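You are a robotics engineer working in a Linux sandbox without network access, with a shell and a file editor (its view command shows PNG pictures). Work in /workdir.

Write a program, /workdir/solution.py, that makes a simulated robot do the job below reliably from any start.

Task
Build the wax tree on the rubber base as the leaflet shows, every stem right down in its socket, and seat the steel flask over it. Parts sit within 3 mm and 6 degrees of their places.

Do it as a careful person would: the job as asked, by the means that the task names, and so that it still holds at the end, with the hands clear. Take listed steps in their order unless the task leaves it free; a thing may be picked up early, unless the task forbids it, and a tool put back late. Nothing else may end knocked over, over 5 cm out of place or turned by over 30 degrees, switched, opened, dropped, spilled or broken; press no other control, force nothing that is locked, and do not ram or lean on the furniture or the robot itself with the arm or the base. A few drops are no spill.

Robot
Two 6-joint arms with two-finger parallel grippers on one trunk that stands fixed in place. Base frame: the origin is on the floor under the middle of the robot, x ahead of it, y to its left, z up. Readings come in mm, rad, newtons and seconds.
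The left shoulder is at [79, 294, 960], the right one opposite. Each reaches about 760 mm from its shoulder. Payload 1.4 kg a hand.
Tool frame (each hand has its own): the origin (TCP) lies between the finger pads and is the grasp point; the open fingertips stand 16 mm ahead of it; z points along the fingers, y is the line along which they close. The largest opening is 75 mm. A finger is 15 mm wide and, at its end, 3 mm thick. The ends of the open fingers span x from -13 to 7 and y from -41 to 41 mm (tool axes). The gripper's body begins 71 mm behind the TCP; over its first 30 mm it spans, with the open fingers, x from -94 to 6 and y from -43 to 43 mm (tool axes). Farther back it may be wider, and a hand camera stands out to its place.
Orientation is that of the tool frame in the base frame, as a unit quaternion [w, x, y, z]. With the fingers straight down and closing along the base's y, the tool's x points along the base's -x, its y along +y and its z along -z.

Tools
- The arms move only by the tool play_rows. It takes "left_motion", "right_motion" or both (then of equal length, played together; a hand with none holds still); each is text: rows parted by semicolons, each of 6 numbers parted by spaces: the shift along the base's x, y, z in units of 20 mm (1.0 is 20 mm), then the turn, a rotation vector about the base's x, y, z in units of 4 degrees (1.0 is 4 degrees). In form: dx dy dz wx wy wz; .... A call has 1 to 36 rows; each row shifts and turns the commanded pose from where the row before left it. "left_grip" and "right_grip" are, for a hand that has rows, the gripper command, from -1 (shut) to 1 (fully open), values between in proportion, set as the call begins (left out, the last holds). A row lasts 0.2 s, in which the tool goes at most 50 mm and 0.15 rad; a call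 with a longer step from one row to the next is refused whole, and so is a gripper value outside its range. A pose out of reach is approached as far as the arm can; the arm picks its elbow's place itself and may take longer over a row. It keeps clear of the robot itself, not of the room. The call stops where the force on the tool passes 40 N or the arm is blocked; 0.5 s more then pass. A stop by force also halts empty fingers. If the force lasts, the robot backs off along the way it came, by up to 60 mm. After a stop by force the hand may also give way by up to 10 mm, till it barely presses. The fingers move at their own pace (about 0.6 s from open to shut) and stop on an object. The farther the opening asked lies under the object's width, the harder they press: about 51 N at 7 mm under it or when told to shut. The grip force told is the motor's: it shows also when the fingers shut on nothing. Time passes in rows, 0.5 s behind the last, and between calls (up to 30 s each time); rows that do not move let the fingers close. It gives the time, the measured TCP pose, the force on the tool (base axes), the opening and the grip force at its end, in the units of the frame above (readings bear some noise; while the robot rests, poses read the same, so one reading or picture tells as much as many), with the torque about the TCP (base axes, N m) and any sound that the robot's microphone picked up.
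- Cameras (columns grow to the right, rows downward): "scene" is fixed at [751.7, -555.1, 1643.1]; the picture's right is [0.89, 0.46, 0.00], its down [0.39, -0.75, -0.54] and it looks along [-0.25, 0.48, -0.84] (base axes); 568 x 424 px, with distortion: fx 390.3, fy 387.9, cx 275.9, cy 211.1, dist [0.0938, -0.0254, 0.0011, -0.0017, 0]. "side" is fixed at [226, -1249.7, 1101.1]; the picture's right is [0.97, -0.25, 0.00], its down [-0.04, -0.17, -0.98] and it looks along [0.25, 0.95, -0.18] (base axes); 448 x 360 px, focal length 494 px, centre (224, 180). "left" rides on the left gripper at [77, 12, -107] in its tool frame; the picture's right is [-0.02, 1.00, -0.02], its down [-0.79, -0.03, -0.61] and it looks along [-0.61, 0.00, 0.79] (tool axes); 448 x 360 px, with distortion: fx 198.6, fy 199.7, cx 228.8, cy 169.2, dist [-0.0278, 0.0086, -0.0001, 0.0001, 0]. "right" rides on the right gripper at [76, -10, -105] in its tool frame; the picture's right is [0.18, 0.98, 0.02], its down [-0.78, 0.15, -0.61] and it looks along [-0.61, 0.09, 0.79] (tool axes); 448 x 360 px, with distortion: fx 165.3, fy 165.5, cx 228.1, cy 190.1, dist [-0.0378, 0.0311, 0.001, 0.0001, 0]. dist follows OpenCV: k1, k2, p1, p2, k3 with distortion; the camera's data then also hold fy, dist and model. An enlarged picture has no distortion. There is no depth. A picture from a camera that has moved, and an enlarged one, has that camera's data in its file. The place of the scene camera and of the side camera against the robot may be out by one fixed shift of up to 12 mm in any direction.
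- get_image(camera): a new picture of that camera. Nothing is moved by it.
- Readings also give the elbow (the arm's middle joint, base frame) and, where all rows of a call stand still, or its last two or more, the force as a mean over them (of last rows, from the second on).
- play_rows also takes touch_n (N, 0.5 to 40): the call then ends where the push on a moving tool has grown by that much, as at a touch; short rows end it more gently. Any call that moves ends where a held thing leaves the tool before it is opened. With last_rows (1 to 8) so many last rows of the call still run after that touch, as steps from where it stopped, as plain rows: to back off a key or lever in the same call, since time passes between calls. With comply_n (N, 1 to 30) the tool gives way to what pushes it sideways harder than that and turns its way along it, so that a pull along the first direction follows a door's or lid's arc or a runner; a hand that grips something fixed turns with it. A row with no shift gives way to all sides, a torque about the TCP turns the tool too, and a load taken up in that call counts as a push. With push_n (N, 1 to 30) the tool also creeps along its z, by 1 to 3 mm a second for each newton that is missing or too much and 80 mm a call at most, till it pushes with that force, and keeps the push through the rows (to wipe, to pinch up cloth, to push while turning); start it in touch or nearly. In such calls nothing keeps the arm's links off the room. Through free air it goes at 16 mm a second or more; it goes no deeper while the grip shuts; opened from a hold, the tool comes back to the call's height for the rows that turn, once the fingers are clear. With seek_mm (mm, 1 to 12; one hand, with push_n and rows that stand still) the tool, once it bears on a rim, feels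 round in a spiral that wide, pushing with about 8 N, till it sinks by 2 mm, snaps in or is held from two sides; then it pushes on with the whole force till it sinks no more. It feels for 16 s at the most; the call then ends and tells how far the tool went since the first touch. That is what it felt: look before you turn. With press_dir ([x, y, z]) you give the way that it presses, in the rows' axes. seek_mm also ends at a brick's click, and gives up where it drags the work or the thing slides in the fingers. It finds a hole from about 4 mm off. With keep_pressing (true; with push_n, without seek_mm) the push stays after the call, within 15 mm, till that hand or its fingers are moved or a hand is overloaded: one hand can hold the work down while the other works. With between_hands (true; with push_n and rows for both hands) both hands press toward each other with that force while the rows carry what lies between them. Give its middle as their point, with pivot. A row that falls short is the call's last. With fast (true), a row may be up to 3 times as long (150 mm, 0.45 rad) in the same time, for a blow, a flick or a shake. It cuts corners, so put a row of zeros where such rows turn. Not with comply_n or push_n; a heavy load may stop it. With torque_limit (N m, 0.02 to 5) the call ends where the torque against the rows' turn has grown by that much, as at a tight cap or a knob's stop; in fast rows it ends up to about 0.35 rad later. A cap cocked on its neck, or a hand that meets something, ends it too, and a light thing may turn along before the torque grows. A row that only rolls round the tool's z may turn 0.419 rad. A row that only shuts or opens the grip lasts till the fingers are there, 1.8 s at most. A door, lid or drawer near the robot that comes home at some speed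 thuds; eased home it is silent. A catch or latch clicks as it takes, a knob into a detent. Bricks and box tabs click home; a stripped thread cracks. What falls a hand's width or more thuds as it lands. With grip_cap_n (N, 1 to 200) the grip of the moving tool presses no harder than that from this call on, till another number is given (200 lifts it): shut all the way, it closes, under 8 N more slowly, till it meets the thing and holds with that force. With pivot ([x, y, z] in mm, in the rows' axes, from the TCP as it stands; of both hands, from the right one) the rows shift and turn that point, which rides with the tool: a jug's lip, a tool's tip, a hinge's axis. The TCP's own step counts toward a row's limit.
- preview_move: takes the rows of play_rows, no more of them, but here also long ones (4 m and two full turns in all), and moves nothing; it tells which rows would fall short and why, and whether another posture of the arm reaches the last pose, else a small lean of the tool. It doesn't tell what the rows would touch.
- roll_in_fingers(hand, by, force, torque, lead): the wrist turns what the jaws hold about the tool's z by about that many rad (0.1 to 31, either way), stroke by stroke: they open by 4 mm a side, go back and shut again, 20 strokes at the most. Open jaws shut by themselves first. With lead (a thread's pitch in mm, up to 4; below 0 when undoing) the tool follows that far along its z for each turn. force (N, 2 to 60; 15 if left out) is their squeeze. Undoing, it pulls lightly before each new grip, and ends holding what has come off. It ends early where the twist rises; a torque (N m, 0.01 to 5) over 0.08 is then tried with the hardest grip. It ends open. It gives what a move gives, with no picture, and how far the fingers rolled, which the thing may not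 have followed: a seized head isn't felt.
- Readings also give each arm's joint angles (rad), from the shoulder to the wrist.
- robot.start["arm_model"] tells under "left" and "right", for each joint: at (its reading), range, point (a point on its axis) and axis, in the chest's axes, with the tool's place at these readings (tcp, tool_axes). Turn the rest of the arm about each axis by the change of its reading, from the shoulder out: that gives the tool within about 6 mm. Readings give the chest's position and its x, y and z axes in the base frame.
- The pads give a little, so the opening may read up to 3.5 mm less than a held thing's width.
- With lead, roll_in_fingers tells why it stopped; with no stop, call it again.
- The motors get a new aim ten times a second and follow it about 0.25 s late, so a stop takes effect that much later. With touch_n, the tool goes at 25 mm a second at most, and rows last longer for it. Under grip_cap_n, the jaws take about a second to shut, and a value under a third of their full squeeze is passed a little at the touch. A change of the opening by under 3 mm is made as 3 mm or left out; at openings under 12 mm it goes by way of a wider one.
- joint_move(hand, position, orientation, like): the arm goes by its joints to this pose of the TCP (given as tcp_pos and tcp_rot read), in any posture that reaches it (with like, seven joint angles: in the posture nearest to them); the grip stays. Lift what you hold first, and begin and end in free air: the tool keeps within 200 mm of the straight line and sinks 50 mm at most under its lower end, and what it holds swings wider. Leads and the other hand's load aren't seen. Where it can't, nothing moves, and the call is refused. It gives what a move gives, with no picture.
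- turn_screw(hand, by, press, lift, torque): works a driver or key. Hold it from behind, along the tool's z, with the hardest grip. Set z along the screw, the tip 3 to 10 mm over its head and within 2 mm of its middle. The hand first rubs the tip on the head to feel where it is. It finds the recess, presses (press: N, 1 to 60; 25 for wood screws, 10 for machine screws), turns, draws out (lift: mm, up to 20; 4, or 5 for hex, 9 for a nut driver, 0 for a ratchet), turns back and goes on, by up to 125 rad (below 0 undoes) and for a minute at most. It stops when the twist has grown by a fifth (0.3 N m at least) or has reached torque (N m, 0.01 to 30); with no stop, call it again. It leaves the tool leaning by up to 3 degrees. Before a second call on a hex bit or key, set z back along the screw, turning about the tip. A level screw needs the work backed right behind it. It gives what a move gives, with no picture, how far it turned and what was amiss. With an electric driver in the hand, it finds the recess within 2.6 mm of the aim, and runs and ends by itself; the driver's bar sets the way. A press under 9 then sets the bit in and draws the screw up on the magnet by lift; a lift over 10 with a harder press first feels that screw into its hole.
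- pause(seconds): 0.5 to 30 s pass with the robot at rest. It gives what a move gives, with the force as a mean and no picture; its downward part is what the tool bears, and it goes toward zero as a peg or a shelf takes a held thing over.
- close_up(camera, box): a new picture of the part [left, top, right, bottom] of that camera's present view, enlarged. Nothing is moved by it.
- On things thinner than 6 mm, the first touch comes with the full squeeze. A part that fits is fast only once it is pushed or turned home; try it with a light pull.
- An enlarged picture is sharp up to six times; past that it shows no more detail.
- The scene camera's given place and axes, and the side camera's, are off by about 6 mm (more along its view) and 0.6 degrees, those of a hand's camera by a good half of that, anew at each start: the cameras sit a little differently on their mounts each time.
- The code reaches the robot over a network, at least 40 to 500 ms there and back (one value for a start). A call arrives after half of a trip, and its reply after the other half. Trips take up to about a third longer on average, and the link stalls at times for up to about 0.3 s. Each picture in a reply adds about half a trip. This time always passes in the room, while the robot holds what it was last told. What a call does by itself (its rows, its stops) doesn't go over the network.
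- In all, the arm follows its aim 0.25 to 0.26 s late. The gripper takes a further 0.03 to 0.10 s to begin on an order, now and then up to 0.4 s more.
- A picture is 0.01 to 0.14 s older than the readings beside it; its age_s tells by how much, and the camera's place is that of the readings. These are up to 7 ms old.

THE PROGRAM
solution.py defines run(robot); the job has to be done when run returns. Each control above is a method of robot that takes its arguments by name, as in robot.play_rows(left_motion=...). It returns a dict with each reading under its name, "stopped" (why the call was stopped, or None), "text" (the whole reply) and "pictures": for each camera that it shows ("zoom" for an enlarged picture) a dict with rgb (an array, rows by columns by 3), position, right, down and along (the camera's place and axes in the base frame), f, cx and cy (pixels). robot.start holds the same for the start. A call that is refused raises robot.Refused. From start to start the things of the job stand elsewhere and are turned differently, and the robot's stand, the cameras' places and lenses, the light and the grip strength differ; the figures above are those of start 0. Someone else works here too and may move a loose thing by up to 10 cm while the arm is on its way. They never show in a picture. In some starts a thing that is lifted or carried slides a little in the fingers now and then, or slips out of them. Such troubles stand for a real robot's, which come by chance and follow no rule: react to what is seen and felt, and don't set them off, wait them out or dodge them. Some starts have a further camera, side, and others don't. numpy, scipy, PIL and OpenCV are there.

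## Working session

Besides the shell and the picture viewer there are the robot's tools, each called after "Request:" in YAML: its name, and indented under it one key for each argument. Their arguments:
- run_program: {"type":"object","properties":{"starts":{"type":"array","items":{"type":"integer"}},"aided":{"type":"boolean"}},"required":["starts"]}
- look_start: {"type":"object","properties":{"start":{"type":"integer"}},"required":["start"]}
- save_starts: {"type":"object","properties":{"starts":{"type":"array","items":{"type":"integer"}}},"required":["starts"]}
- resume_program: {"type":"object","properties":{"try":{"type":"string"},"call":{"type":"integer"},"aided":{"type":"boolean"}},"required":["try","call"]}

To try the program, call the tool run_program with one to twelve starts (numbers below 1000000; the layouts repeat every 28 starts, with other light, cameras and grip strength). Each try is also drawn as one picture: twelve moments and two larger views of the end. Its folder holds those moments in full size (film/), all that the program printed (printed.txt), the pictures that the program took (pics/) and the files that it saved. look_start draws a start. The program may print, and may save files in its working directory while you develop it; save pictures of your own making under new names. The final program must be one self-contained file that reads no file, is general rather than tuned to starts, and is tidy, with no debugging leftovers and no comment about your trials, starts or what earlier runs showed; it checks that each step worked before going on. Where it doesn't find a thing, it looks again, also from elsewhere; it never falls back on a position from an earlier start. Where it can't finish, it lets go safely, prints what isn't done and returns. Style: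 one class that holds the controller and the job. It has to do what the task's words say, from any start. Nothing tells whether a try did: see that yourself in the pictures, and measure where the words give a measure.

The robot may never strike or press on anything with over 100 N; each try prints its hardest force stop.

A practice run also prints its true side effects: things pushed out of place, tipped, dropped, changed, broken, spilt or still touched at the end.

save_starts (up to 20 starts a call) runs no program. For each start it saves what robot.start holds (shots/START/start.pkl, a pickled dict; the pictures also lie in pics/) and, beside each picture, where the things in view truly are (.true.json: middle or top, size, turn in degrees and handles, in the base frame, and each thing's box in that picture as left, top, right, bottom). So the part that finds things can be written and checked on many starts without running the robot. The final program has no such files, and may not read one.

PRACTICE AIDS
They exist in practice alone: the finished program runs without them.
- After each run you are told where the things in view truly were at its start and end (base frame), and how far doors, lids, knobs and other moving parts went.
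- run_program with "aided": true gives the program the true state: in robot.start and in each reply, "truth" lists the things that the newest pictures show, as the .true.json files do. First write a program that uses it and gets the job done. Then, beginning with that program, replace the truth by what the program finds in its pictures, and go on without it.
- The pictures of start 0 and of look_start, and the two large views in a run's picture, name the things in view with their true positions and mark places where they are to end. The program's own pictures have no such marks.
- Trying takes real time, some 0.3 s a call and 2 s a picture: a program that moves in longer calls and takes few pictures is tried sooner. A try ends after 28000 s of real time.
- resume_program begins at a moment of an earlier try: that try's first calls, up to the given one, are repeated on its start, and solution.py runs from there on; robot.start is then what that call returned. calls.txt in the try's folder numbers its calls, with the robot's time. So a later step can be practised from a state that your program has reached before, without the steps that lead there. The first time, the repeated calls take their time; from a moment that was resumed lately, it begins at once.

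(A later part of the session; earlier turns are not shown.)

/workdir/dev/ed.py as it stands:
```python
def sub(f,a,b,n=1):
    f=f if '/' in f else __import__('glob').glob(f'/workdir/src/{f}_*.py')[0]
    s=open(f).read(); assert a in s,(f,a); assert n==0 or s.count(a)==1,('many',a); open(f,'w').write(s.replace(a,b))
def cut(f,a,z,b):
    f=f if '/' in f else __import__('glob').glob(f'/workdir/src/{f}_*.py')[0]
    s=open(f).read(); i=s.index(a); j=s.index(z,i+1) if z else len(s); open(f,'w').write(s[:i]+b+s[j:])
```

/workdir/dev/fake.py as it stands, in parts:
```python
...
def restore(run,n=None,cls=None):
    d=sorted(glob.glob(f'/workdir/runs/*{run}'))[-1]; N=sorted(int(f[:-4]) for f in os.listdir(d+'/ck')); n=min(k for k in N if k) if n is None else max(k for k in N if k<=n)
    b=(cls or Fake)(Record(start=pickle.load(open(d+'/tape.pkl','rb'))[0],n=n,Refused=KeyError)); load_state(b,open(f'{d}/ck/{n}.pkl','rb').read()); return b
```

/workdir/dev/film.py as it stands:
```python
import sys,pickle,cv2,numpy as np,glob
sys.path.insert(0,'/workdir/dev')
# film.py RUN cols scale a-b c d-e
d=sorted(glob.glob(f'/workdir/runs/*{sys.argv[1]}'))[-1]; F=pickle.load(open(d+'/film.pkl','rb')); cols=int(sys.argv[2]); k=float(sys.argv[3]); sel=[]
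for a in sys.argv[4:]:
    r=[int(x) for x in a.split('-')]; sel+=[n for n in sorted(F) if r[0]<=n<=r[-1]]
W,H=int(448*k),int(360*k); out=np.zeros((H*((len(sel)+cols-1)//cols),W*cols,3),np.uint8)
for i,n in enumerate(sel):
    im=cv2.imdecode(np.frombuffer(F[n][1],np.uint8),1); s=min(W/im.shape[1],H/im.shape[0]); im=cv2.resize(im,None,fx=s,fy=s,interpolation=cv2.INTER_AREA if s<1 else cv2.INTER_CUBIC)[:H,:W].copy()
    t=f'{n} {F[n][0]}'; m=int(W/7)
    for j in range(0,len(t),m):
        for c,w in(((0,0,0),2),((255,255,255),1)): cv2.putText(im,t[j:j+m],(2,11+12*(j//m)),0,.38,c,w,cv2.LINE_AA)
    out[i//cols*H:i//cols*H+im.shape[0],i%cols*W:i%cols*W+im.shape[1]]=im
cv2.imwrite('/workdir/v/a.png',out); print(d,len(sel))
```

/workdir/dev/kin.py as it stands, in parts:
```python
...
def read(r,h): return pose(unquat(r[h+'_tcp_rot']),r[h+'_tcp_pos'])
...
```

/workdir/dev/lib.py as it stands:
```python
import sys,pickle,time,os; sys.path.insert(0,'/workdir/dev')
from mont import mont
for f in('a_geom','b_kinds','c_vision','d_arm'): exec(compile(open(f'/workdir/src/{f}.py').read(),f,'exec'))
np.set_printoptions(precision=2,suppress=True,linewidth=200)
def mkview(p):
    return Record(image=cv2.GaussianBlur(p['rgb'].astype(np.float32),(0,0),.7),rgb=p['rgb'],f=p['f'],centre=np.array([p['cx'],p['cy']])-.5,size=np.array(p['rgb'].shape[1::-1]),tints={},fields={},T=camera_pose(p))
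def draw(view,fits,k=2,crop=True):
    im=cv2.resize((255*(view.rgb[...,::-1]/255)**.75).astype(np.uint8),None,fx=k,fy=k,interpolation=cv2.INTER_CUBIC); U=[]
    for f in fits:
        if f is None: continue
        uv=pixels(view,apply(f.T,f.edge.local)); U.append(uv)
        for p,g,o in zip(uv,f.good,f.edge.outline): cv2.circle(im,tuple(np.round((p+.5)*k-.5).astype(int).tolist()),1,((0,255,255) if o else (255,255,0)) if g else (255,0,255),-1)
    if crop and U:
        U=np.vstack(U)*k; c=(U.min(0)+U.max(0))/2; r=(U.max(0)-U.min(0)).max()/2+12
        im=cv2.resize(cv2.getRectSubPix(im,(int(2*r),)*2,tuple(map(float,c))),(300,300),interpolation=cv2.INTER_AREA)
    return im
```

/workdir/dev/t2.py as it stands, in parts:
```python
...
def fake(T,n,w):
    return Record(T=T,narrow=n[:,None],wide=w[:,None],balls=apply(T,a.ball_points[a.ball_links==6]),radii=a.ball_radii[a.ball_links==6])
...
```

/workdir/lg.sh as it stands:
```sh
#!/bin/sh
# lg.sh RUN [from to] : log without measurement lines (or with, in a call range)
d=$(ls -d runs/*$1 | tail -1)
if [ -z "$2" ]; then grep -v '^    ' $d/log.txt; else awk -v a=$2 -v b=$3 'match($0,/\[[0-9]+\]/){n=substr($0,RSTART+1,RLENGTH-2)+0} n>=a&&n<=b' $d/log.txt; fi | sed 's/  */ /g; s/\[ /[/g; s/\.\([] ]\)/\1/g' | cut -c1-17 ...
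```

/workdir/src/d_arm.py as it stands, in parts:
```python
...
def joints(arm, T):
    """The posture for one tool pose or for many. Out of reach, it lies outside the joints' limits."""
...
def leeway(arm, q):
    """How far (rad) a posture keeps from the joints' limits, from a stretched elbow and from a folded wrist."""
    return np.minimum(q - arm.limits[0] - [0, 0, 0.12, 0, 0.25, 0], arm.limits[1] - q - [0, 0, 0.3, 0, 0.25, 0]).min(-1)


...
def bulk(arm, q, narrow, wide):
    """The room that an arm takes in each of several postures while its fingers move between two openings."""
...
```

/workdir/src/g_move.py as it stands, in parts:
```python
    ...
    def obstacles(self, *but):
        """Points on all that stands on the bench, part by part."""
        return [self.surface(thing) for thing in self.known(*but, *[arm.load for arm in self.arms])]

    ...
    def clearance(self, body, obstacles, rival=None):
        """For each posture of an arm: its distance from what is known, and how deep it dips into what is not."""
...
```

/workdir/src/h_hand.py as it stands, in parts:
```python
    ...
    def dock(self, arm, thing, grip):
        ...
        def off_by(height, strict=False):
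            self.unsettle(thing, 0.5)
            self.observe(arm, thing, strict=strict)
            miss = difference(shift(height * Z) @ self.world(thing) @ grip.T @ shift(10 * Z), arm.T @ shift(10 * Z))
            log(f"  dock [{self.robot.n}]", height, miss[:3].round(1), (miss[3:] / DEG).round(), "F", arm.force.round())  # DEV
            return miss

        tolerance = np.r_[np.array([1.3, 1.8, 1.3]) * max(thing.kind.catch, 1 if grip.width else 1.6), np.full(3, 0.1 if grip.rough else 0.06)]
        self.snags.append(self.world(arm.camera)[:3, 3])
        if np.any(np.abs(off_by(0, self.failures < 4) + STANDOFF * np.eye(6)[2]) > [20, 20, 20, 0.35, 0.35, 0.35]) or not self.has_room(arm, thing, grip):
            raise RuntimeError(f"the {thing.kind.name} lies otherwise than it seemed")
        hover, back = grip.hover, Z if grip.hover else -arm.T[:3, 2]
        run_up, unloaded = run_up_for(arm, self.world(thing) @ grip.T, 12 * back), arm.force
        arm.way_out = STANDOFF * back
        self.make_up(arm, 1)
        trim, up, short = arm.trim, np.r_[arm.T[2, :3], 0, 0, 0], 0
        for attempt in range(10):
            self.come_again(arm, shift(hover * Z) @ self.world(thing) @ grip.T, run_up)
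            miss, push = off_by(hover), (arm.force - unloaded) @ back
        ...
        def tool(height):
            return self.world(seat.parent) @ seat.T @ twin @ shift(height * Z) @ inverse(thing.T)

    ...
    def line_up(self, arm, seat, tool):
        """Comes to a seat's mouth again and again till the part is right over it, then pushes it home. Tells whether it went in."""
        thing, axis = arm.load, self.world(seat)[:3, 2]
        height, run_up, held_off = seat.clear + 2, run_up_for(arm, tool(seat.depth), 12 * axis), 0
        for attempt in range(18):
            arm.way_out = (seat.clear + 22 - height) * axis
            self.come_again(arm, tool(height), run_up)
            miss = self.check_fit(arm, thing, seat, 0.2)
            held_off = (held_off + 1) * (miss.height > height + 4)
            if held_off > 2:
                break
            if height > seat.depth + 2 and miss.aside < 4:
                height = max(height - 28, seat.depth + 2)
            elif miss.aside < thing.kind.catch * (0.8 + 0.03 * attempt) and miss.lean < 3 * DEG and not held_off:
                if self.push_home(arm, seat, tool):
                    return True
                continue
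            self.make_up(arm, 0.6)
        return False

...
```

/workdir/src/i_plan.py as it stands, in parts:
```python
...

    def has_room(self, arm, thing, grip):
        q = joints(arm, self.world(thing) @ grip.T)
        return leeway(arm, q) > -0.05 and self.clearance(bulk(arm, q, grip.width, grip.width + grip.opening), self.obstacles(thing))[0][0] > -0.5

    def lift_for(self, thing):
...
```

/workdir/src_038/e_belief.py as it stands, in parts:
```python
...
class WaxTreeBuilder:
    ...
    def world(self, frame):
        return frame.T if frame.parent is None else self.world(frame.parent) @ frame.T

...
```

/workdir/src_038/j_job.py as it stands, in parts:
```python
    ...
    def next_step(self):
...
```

```bash
cd /workdir && ./lg.sh 038_start61 | grep -v " ck \[\|dock \[" | awk '/^missing/{p=1} p' | head -18 | cut -c1-120; ./lg.sh 038_start61 376 450 | grep "hole\|fit \[\|INSERT\|PICK\|SET\|direct" | head -30;  ./lg.sh 038_start61 205 214; python3 dev/film.py 038_start61 4 0.9 210-214 242-243 228-229
```

```text
missing [] unsure []
 hole 0.5052603334994245 33.39186463720447
site [2 8] [526 -224] 111 72 [420 -110]
costs [4] [4]
PICK base [526 -224 760] right 5.5 [-0 0 -1 1 53.2 25.5] pitch 90
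 closed 6.1 60.1
 in hand [-1.6 -0.1 0.7 -0.1 0.3 -3.8]
 direct 1.5 passing inf relay inf
SET base [420 -110 747.22] right
 bearings right 2 2
 bearings left 2 2
costs [6] [6]
PICK sprue [714 -114 817] right 9.9 [-0.9 0 -0.3 63.8 -0 26.9] pitch 20
 turn 3.46 5 3.5 2.85
 closed 9.5 20.3
 in hand [0.6 -0.1 -0.2 0.9 0.7 1.2]
 direct 2.7 passing inf relay inf
INSERT sprue right [0 -0 1]
PICK sprue [517 -252 750] right 9.9 [0.8 0 -0.6 -52.6 -0 57 ] pitch 50
 direct 4.0 passing inf relay inf
INSERT sprue right [0 0 1]
 fit [400] [5.3 7.1 32.7] [1.1 -0.5 2.4] F [0 0 0] lag [-7.3 -4.7 -0.2]
 fit [403] [1.7 -0.7 17.7] [-0.4 -0.5 -0.4] F [-1 1 1] lag [-0.6 -1.2 0.8]
 fit [406] [-0.5 0.7 16.9] [0.1 0.2 0.1] F [-1 1 1] lag [-1.4 0.2 0.4]
 fit [409] [-0.9 0.2 16.8] [-0 0.3 -0.2] F [-1 -1 0] lag [-1.2 0.5 0.8]
 fit [412] [-0.5 -0.2 17.9] [-0.1 0.2 0.3] F [0 -0 0] lag [-0.2 0.3 0.1]
 fit [415] [0.8 -0.7 14.6] [-0.1 -0.1 0.4] F [-1 1 4] lag [3.2 -0.7 -2.2]
 fit [419] [0.2 -0.3 14.1] [-0.3 -0.3 0.5] F [0 2 1] lag [3 -0.3 -1.3]
 fit [423] [0.1 0.2 8.1] [-0 -0.2 0.9] F [1 2 -0] lag [-0.1 -0.1 1.7]
 fit [426] [0.2 -0 -0.6] [-0 -0.2 0.1] F [-3 -2 2] lag [1.9 -0.1 -1.4]
 fit [431] [0.1 -0.1 -0.7] [0.1 0 0.3] F [0 -0 -2] lag [-0.4 0.3 1.3]
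PICK hub [481 -365 762] right 16.1 [-0.6 0 -0.8 19 0 30.4] pitch 50
 direct 5.5 passing inf relay inf
INSERT hub right [0 0 1]
 fit [450] [-0.3 1.3 126 ] [0.2 -0.1 -0.3] F [1 1 0] lag [0.5 1.5 -0 ]
 [205] left base q0.78 n561 s0/0 m1 [-2.4 -1.4 -2.5 0 -0.3 -0.5]
 [205] left sprue q0.86 n118 s0/0 m2 [-0.2 0.3 4.7 0.7 -0.4 -0 ]
 fit [205] [2 -2.6 37.9] [0.1 -0.2 -0.4] F [0 -1 2] lag [0.5 -1.6 -1.8]
 [207] right base q0.76 n511 s0/0 m3* [-3 1.9 -2 0.1 -0.1 0.7]
 [207] right sprue q0.78 n81 s0/0 m1 [-0.2 -0.8 0.2 0.1 0.1 -0 ]
 [208] left base q0.82 n625 s0/0 m3 [2.5 -1.4 -0.1 0 -0 -0.3]
 [208] left sprue q0.88 n134 s0/0 m8 [2.3 -2 -1.2 -0.4 0 0.1]
 fit [208] [2.8 2.9 21.7] [0.2 0.2 0 ] F [-0 1 1] lag [-3.6 -2.9 2.5]
 [210] right base q0.82 n508 s0/0 m2 [-1.2 0.5 -0 -0 0.1 0 ]
 [210] right sprue q0.81 n88 s0/0 m1 [-0.1 0.3 -0.1 -0 0.1 0 ]
 [211] left base q0.84 n634 s0/0 m0 [0.1 0.3 0.2 0 0 -0.1]
 [211] left sprue q0.84 n129 s0/0 m6 [1.9 -0.1 -1.3 0 0 0.1]
 fit [211] [-0.1 0.6 18.7] [-0.2 -0 0 ] F [-2 -0 2] lag [-1.2 0.2 0.9]
 [213] right base q0.86 n499 s0/0 m1 [-0.2 1.1 -0.1 -0 0 -0 ]
 [213] right sprue q0.87 n81 s0/0 m1 [-0.2 -0 -0.2 -0.5 0.3 0.1]
 [214] left base q0.84 n622 s0/0 m1 [0.3 0 0.3 0 0 -0.1]
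 [214] left sprue q0.83 n116 s0/0 m4 [1.3 -1.7 -1 -1.2 -0 0 ]
 fit [214] [-0.1 0.7 14.9] [-0.3 0.7 0.4] F [-0 -1 3] lag [-5.4 -0.5 -0.2]
/workdir/runs/038_start61 8
```

View /workdir/v/a.png

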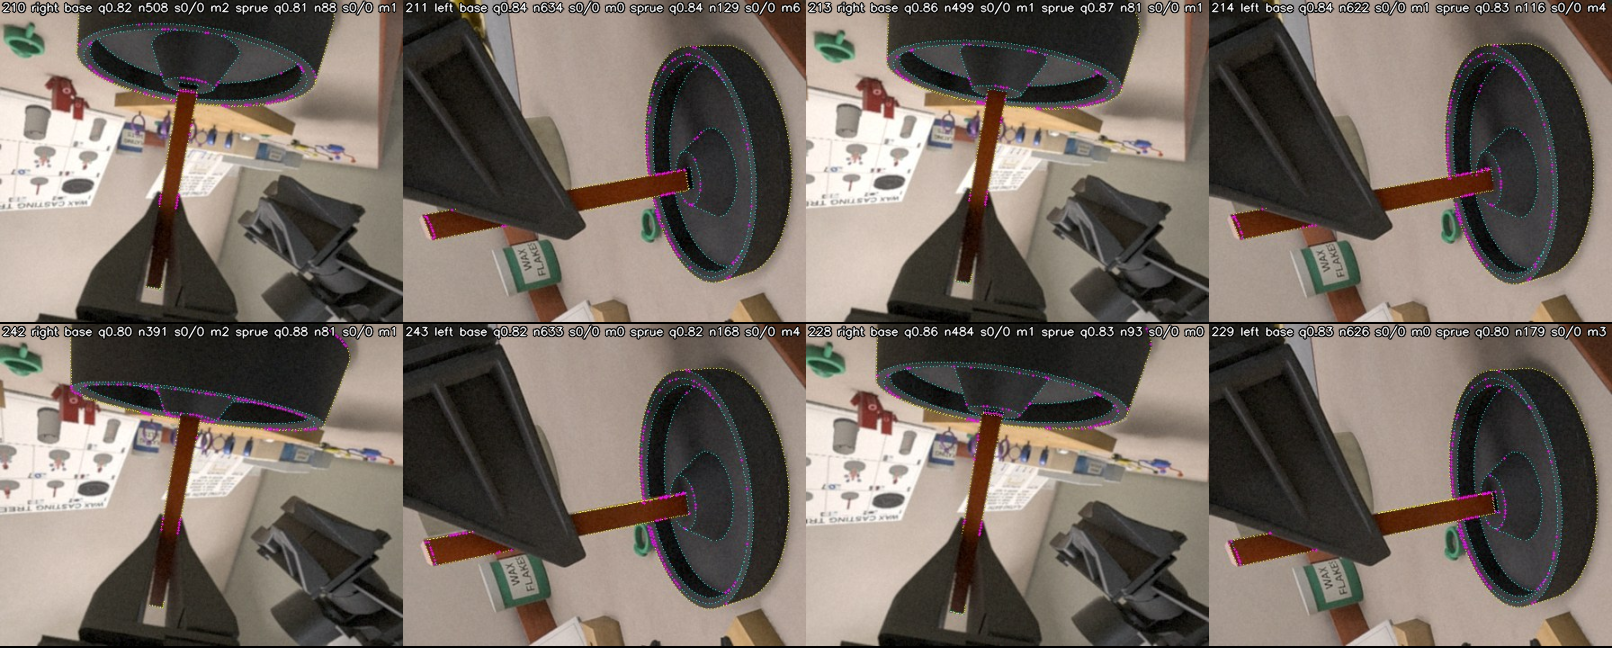

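```bash
cd /workdir && export OMP_NUM_THREADS=1; python3 - <<'E'
exec(open('/workdir/dev/ed.py').read())
sub('i','''    def has_room(self, arm, thing, grip):
        q = joints(arm, self.world(thing) @ grip.T)
        return leeway(arm, q) > -0.05 and self.clearance(bulk(arm, q, grip.width, grip.width + grip.opening), self.obstacles(thing))[0][0] > -0.5
''','''    def has_room(self, arm, thing, T, width, opening, slack=1):
        """Whether a hand can get to a pose round a part that is not quite where it was planned."""
        q = joints(arm, T)
        return leeway(arm, q) > -0.05 * slack and self.clearance(bulk(arm, q, width, width + opening), self.obstacles(thing))[0][0] > -0.5 * slack ** 2
''')
sub('h','''        if np.any(np.abs(off_by(0, self.failures < 4) + STANDOFF * np.eye(6)[2]) > [20, 20, 20, 0.35, 0.35, 0.35]) or not self.has_room(arm, thing, grip):
''','''        miss = off_by(0, self.failures < 4) + STANDOFF * np.eye(6)[2]
        if np.any(np.abs(miss) > [20, 20, 20, 0.35, 0.35, 0.35]) or not self.has_room(arm, thing, self.world(thing) @ grip.T, grip.width, grip.opening):
''')
sub('h','            if held_off > 2:\n','            if held_off > 2 or not self.has_room(arm, thing, tool(0), arm.width, 0, slack=2.5):\n')
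E
cat > dev/t1.py <<'E'
exec(open('/workdir/dev/fake.py').read())
VERB=1
b=restore('038_start61',276); b.failures=1
for i in range(3):
    try: b.next_step()
    except RuntimeError as e: print('T',e); b.failures+=1
E
python3 dev/t1.py | grep -v "dock\|closed\|in hand"; ./lg.sh 038_start61 1150 1240 | grep -v "^ \[\| ck" | cut -c1-110 | head -60
```

```text
  direct inf passing inf relay inf
ASIDE sprue inf
T no place to put the sprue
  direct inf passing inf relay inf
ASIDE sprue 1.7878044219560878
SEARCH sprue
T a sprue was missing
 fit [1150] [0.5 -0.7 9.4] [0 0.1 -0.3] F [-2 2 -1] lag [-0.5 -0.8 0.3]
 fit [1153] [1 0.1 10.2] [-0.4 -0.2 -0.2] F [-2 2 1] lag [-1.2 0.4 -0.3]
 fit [1156] [-0.6 1.1 10 ] [0.3 0.1 0.3] F [-2 2 0] lag [0.2 0.9 -0.7]
 fit [1159] [0.2 -0.9 9.4] [-0.2 -0.1 -0.4] F [-2 1 1] lag [-0.1 -0.8 0.2]
 fit [1162] [-0.5 0.7 0.6] [0.5 0.8 1.1] F [-1 1 1] lag [1.5 0.2 0.6]
 fit [1165] [0 -0.1 0.4] [-0 -1 -0] F [-0 -0 2] lag [-1.7 -0.1 -0.9]
 fit [1170] [0.2 0.5 0.2] [0.2 -5.7 1 ] F [2 -1 -0] lag [1.7 0.2 0.1]
costs [40 25] [31 25]
PICK solitaire [496 9 771] left 4.0 [0.6 0 -0.8 10 0 11 ] pitch 50
 turn 3.41 0 3.41 0.87
 dock [1178] 0 [-1.8 -4.6 -35.9] [-1 -1 1] F [1 -1 1]
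 dock [1181] 0.0 [-6.5 -0.9 -8.8] [-0 -1 -1] F [2 3 6]
 dock [1184] 0.0 [-0.8 -2.2 -5.1] [0 -1 -0] F [2 3 6]
 dock [1187] 0.0 [4 -2.7 -3.2] [1 0 1] F [2 2 6]
 dock [1190] 0.0 [3.3 -1.8 -2.8] [0 0 0] F [-2 3 6]
 dock [1193] 0.0 [3 -2.7 -3.3] [0 0 0] F [2 3 10]
TROUBLE [1193] the left hand does not get round the solitaire
costs [41 34] [35 34]
PICK solitaire [547 22 771] left 6.7 [-0.6 0 -0.8 5 0 14 ] pitch 49
 turn 2.14 0 2.14 0.8
 dock [1202] 0 [7.4 -0.1 -37 ] [-4 -3 6] F [0 0 2]
 dock [1205] 0.0 [-2.7 2.7 -0.8] [-1 -1 0] F [-2 0 0]
 dock [1208] 0.0 [-1.4 0.8 -1.5] [0 -1 0] F [-4 0 0]
 dock [1211] 0.0 [0.5 -0.8 -0.8] [0 -0 0] F [-2 1 1]
 closed 5.3 20.2
 in hand [-1.2 0.1 -1.2 2.7 4.7 -3.7]
 direct inf passing inf relay inf
ASIDE solitaire 1.0226404320683358
costs [34] [35 34]
PICK solitaire [496 8 771] left 4.0 [0.6 0 -0.8 10 0 11 ] pitch 50
 turn 3.28 0 3.28 0.78
 dock [1231] 0 [5.9 -11.5 -39.1] [2 -1 -8] F [0 -1 1]
 dock [1234] 0.0 [-1.1 -3.3 -16 ] [-0 -1 -2] F [1 3 6]
 dock [1237] 0.0 [-4.9 -5.7 -19.3] [1 0 -3] F [-1 3 9]
TROUBLE [1237] the left hand does not get round the solitaire
costs [8] [36 8]
PICK solitaire [488 3 771] right 6.7 [-0.2 0 -1 3 0 21 ] pitch 78
 turn 3.13 0 3.13 0.98
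```

```bash
cd /workdir && ./lg.sh 038_start61 1400 1500 | grep -v "^ \[\| ck\|dock" | cut -c1-100 | head -28; echo; ./lg.sh 038_start62 1180 1215 | grep -v "signet\|wide b\|solita\| ck" | cut -c1-100 | head -40; echo; ./lg.sh 038_start69 600 690 | grep -v "^ \[\| ck" | cut -c1-100 | head -30
```

```text
 fit [1400] [-0.6 0.5 133.8] [-0.2 0 0.2] F [-0 -1 -4] lag [0.5 0.9 -0 ]
 fit [1403] [0.2 0.5 106.9] [0 -0.3 -0.1] F [-1 -0 -4] lag [-0.6 0.4 -0.6]
 fit [1406] [1.3 0.5 81.5] [0.2 -0.4 -0.1] F [0 2 -4] lag [-3.3 -0.1 -1.5]
 fit [1409] [1.2 0.5 49.3] [0.6 -0.2 -0.5] F [0 0 -4] lag [-0.3 -1.2 0.9]
 fit [1412] [1.4 0.6 21.6] [0.3 -0.1 0.1] F [0 -0 -4] lag [-0.3 -0.4 0.8]
 fit [1415] [-0.3 0.2 15.1] [0.3 0.1 -0.4] F [-2 1 -4] lag [0.4 -0.5 0.5]
 fit [1418] [0.8 1.7 9.9] [0.3 0.1 -0.3] F [0 0 -4] lag [-1.7 0.8 1 ]
 fit [1421] [1.1 1.9 6.5] [0.4 0.1 -0 ] F [-0 0 -4] lag [-2.5 0.6 0.1]
 fit [1424] [1.8 2.9 0.4] [0.4 0 -0.3] F [-0 1 -3] lag [-3.7 1.3 0.6]
 fit [1429] [1.6 2.7 0.4] [-0.1 0.2 -0.3] F [1 0 -0] lag [-1.6 -0.4 1.3]
TROUBLE [1429] the flask sits badly
costs [5] [5]
PICK flask [436 -94 826] left 2 [-0.6 0 -0.8 89 49 112.2] pitch 50
 closed 4.2 60.1
 in hand [-0.5 0.5 0.6 0.6 1.6 0.1]
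 direct 2.6 passing inf relay inf
INSERT flask left [0 0 1]
 fit [1450] [15.3 -9.7 164.9] [-0.7 -1.5 -0.5] F [-4 4 -10] lag [-6.2 1.5 -7.5]
 fit [1453] [-1.2 -1.7 131.1] [0 -0 -0.9] F [1 -1 -6] lag [2.2 -1.7 2.1]
 fit [1456] [-2.3 -0.8 105.6] [0 0.5 -0.5] F [-0 0 -4] lag [0.5 -1.4 -0.3]
 fit [1459] [-1.4 -4.2 78.5] [-0.5 0 -0.8] F [1 -1 -4] lag [-1.5 -2.2 0.4]
 fit [1462] [0.3 -2.2 77.2] [-0.2 -0.1 -0.7] F [-1 0 -4] lag [-0.3 -0.6 1.4]
 fit [1465] [1.9 -1.3 50.9] [-0.2 -0.1 0.1] F [-2 0 -5] lag [-1.4 1.2 -0.1]
 fit [1468] [0.8 -2.8 22 ] [-0.3 -0.1 -0.5] F [0 0 -5] lag [-1.4 -0.3 1.2]
 fit [1471] [0.8 -0.5 14 ] [-0 0.3 0.3] F [-1 -0 -4] lag [0.4 1.1 1.9]
 fit [1474] [1.8 -2.3 13.3] [-0.5 0.1 0.1] F [1 0 1] lag [-2.9 1.4 -1.2]
 fit [1478] [0.2 0.4 6.6] [0.1 0.5 -0.2] F [2 -1 -5] lag [0.9 0.4 1.2]
 fit [1481] [0.7 -0.5 0.5] [-0.2 0.2 0.8] F [0 0 -1] lag [-2.6 0.9 -2.1]

 [1180] right base - NO 
 [1180] right flask q0.91 n410 s0/0 m0 [-0 0 0 0 0 0]
 [1181] left base q0.65 n203 s0/0 m0** [-0 0 -0 0 -0 -0]
 [1181] left flask q0.93 n145 s0/0 m1 [-0 -1.7 -1.1 -0.3 0.1 0.1]
 fit [1181] [-0.2 -4.1 77 ] [-0.7 -0.1 0.1] F [-0 -1 -4] lag [2.5 -1.9 0 ]
 [1183] right base - NO 
 [1183] right flask q0.90 n406 s0/0 m0 [-0 0 0 0 0 0]
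 [1184] left base q0.67 n211 s0/0 m0** [-0 0 0 -0 -0 -0.1]
 [1184] left flask q0.94 n151 s0/0 m0 [0.2 -0.5 0.5 -0.1 -0.1 0 ]
 fit [1184] [0.4 -1.9 77.4] [-0.3 0.1 0.3] F [0 -0 -4] lag [0.7 -1.3 0.4]
 [1186] right base - NO 
 [1186] right flask q0.91 n410 s0/0 m0 [0 0.1 0.1 0 -0 0 ]
 [1187] left base q0.69 n239 s0/0 m0** [0.1 0.1 0 -0 -0 -0 ]
 [1187] left flask q0.79 n89 s0/0 m1 [-0.1 -1.4 -1.3 -0.2 0.1 0 ]
 fit [1187] [-1.1 -1.2 49.4] [-0.1 0.4 0.1] F [0 1 -5] lag [0.9 -0.7 -0.1]
 [1189] right base - NO 
 [1189] right flask q0.90 n401 s0/0 m0 [-0.1 0 0 0 0 0 ]
 [1190] left base q0.48 n154 s0/0 m0 NO [0.5 0.2 0 -0 0 -0.2]
 [1190] left flask q0.89 n142 s0/0 m6 [1.9 4.8 -1 0.4 -0.1 0.3]
TROUBLE [1190] the base is not where it was
 turn 3.23 0 3.23 1.46
 [1194] right flask q0.87 n390 s0/0 m0 [0.1 0 0.1 0 -0 -0.4]
 [1195] left flask q0.72 n43 s0/0 m1** [-0.1 1.3 2.7 0.3 -0.2 0.2]
SEARCH base
 bearings left False 0
 [1197] identify left base [430 53 744] 0.56 False
 [1198] identify left base [725 -729 744] 0.35 False
 [1199] identify left base [643 -701 744] 0.36 False
 bearings right False 0
 [1201] identify right base [505 288 744] 0.01 False
 [1202] identify right base [656 514 744] None False
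 [1203] identify right base [792 -74 744] 0.24 False
 END -10.2 87.1 87.1 -10.2
 bearings scene False 0
 [1210] scene finger q0.94 n522 s0/0 m1 [-0 -0.1 1.5 -0.1 0.1 -0.1]
 [1210] identify scene base [430 63 744] 0.94 True
 turn 2.93 34 7.38 3.9
 [1212] left base q0.45 n223 s0/0 m2 NO [-3.6 0.5 3.3 -0.8 -0.4 0.6]
 [1212] left sprue q0.58 n22 s0/0 m0 NO [3.5 2.8 1 0 -0.2 0.3]
 [1212] left hub q0.77 n20 s0/0 m0* [1.7 7.5 0.7 0.1 -0.1 -2.2]

 fit [603] [-1.5 -0.2 6 ] [0.1 -0.3 -0.4] F [2 1 3] lag [-0.1 -0.6 -3.5]
 fit [607] [-0 -0.1 6 ] [-0 0.1 -0.5] F [1 1 3] lag [0.4 -0.1 -4.6]
 fit [611] [-1.4 0.1 6 ] [0 0.3 -0.1] F [-1 -0 3] lag [-0.9 -0.2 -5.6]
 fit [616] [0.7 -0.6 107.7] [0.2 0.4 -1.2] F [-0 0 1] lag [0.1 -0.4 -0.7]
 fit [619] [0.2 -0 99 ] [0.5 0.6 -1.4] F [-0 0 1] lag [0.1 0.4 -0.1]
 fit [622] [0.1 -0.3 79.6] [0.2 0.4 -0.3] F [-0 1 2] lag [0.1 -0.1 -0.7]
 fit [625] [-0.4 0.1 59.8] [0.1 1.1 -0.2] F [-0 0 1] lag [0.2 -0 -0.3]
 fit [628] [-0.7 -0.2 40.4] [-0.4 0.4 -0.3] F [-0 -0 1] lag [0.9 -0.6 -1 ]
 fit [631] [-0.3 0.3 19.5] [1.2 -0.3 -0.2] F [-2 1 1] lag [0.8 0.6 0.8]
 fit [634] [-0.4 -0.2 5.9] [-0.5 -1.4 -0.2] F [2 1 7] lag [-1 -0.7 -6.2]
 fit [638] [-0.1 -0 6.1] [-0.2 -0 -0.5] F [-2 -1 1] lag [-0.3 -0.1 -3.6]
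 fit [642] [0.1 -0.4 5.9] [-0.1 -0.3 -0.6] F [2 1 3] lag [-0.7 -0.5 -4.4]
 fit [646] [0.1 -0.4 5.9] [0.3 0.2 -0.6] F [1 2 4] lag [-1.1 -0.5 -5.4]
TROUBLE [648] the hub does not go in
TROUBLE [648] the right arm does not reach that far
 turn 3.65 0 3.65 1.34
 turn 3.68 0 3.68 2.92
 direct 9.4 passing inf relay inf
INSERT hub right [0.01 -0.01 1 ]
 fit [664] [1 -0.5 125.5] [0.3 0.4 -1.2] F [2 2 1] lag [-1.1 1.4 2.3]
 fit [667] [-0.9 -0.1 107.7] [0.1 -0.1 -0.1] F [1 0 2] lag [0.7 -0.1 -0.5]
 fit [670] [-0.4 -0.1 101 ] [0.2 -0.2 -0.4] F [1 -1 0] lag [0.4 -0.1 -1.8]
 fit [673] [-0.3 -0.1 96.6] [-0 0.1 0.4] F [1 -0 1] lag [0.5 -0.4 -0.6]
 fit [676] [0.1 0.4 78.4] [0.1 0.1 0.7] F [1 0 1] lag [0.1 -0 -1.7]
 fit [679] [-0.3 0.3 59.4] [0.4 0.6 0.7] F [1 -0 1] lag [0.2 0.3 -1.1]
 fit [682] [-0.6 -0.3 39.3] [-0.8 0.5 0.3] F [-0 -0 0] lag [1 -0.6 -0.3]
 fit [685] [-0 -0.3 22.5] [-0.2 -0.5 0.2] F [-0 1 1] lag [-0.6 -0.3 -3 ]
 fit [689] [0.1 0.3 20.7] [1.1 -1.3 -0 ] F [0 0 0] lag [-0.8 0.3 -1.7]
```

```bash
cd /workdir && export OMP_NUM_THREADS=1; ./lg.sh 038_start69 | grep -v " ck\|dock\|fit \[" | awk '/INSERT sprue/{p=1} p' | head -24 | cut -c1-110;  ./lg.sh 038_start69 689 720 | grep "fit \[" | head -8; python3 dev/film.py 038_start62 4 0.9 1187-1190; cp v/a.png v/b.png;  python3 dev/film.py 038_start69 4 0.9 633-634; python3 -c "
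import cv2,numpy as np
a,b=cv2.imread('v/b.png'),cv2.imread('v/a.png'); w=a.shape[1]//4; cv2.imwrite('v/a.png',np.hstack([a[:,:3*w],b[:,:2*w]]))"
```

```text
INSERT sprue right [-0 -0 1]
costs [7 7 7] [7]
PICK hub [472 -175 757] right 16.1 [-0.6 -0 -0.8 19 -0 30.4] pitch 50
 turn -0.0 0 -0.0 -0.02
TROUBLE [180] the hub is not where it was
SEARCH hub
 bearings left 5 5
costs [9 9 9] [9]
PICK hub [393 -153 756] right 16.1 [-0.2 0 -1 5.9 0 36.6] pitch 80
 turn 3.65 0 3.65 1.7
 closed 15.9 7.7
 in hand [2 -0 1.8 0.2 0.2 0.4]
 direct 9.3 passing inf relay inf
INSERT hub right [0 -0 1]
TROUBLE [648] the hub does not go in
TROUBLE [648] the right arm does not reach that far
 turn 3.65 0 3.65 1.34
 turn 3.68 0 3.68 2.92
 direct 9.4 passing inf relay inf
INSERT hub right [0.01 -0.01 1 ]
costs [15 16 15 15] [17 15 15 15]
PICK signet ring [323 107 743] left 3.0 [1 -0 -0.2 25.6 -0 11.3] pitch 86
 turn 3.99 0 3.99 1.56
 closed 1.8 27.0
 fit [689] [0.1 0.3 20.7] [1.1 -1.3 -0 ] F [0 0 0] lag [-0.8 0.3 -1.7]
 fit [692] [0.4 -0.5 6.5] [-0.1 -0.1 1 ] F [-2 -1 2] lag [-1.4 -0.5 -5.7]
 fit [696] [0.6 -0.1 6.8] [-0.1 0.2 0.4] F [0 1 1] lag [-1.3 -0.2 -3.7]
 fit [700] [0.1 -0.4 6.4] [0.1 0.1 0.3] F [-2 -1 1] lag [-1 -0.5 -3.9]
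 fit [704] [0.6 0 6.3] [0.2 0.2 1.3] F [0 0 1] lag [-1.6 -0.3 -5.2]
 fit [709] [0.4 -0.8 109.6] [0.2 0.6 -0.6] F [0 -1 0] lag [0.4 -0.9 -2.5]
 fit [712] [-0.3 0.2 99 ] [0.3 0.3 -0.9] F [1 0 0] lag [0.3 -0.2 -1.9]
 fit [715] [0 0.1 81 ] [-0 0.3 0.7] F [0 -0 1] lag [-0.3 -0.4 -1.9]
/workdir/runs/038_start62 3
/workdir/runs/038_start69 2
```

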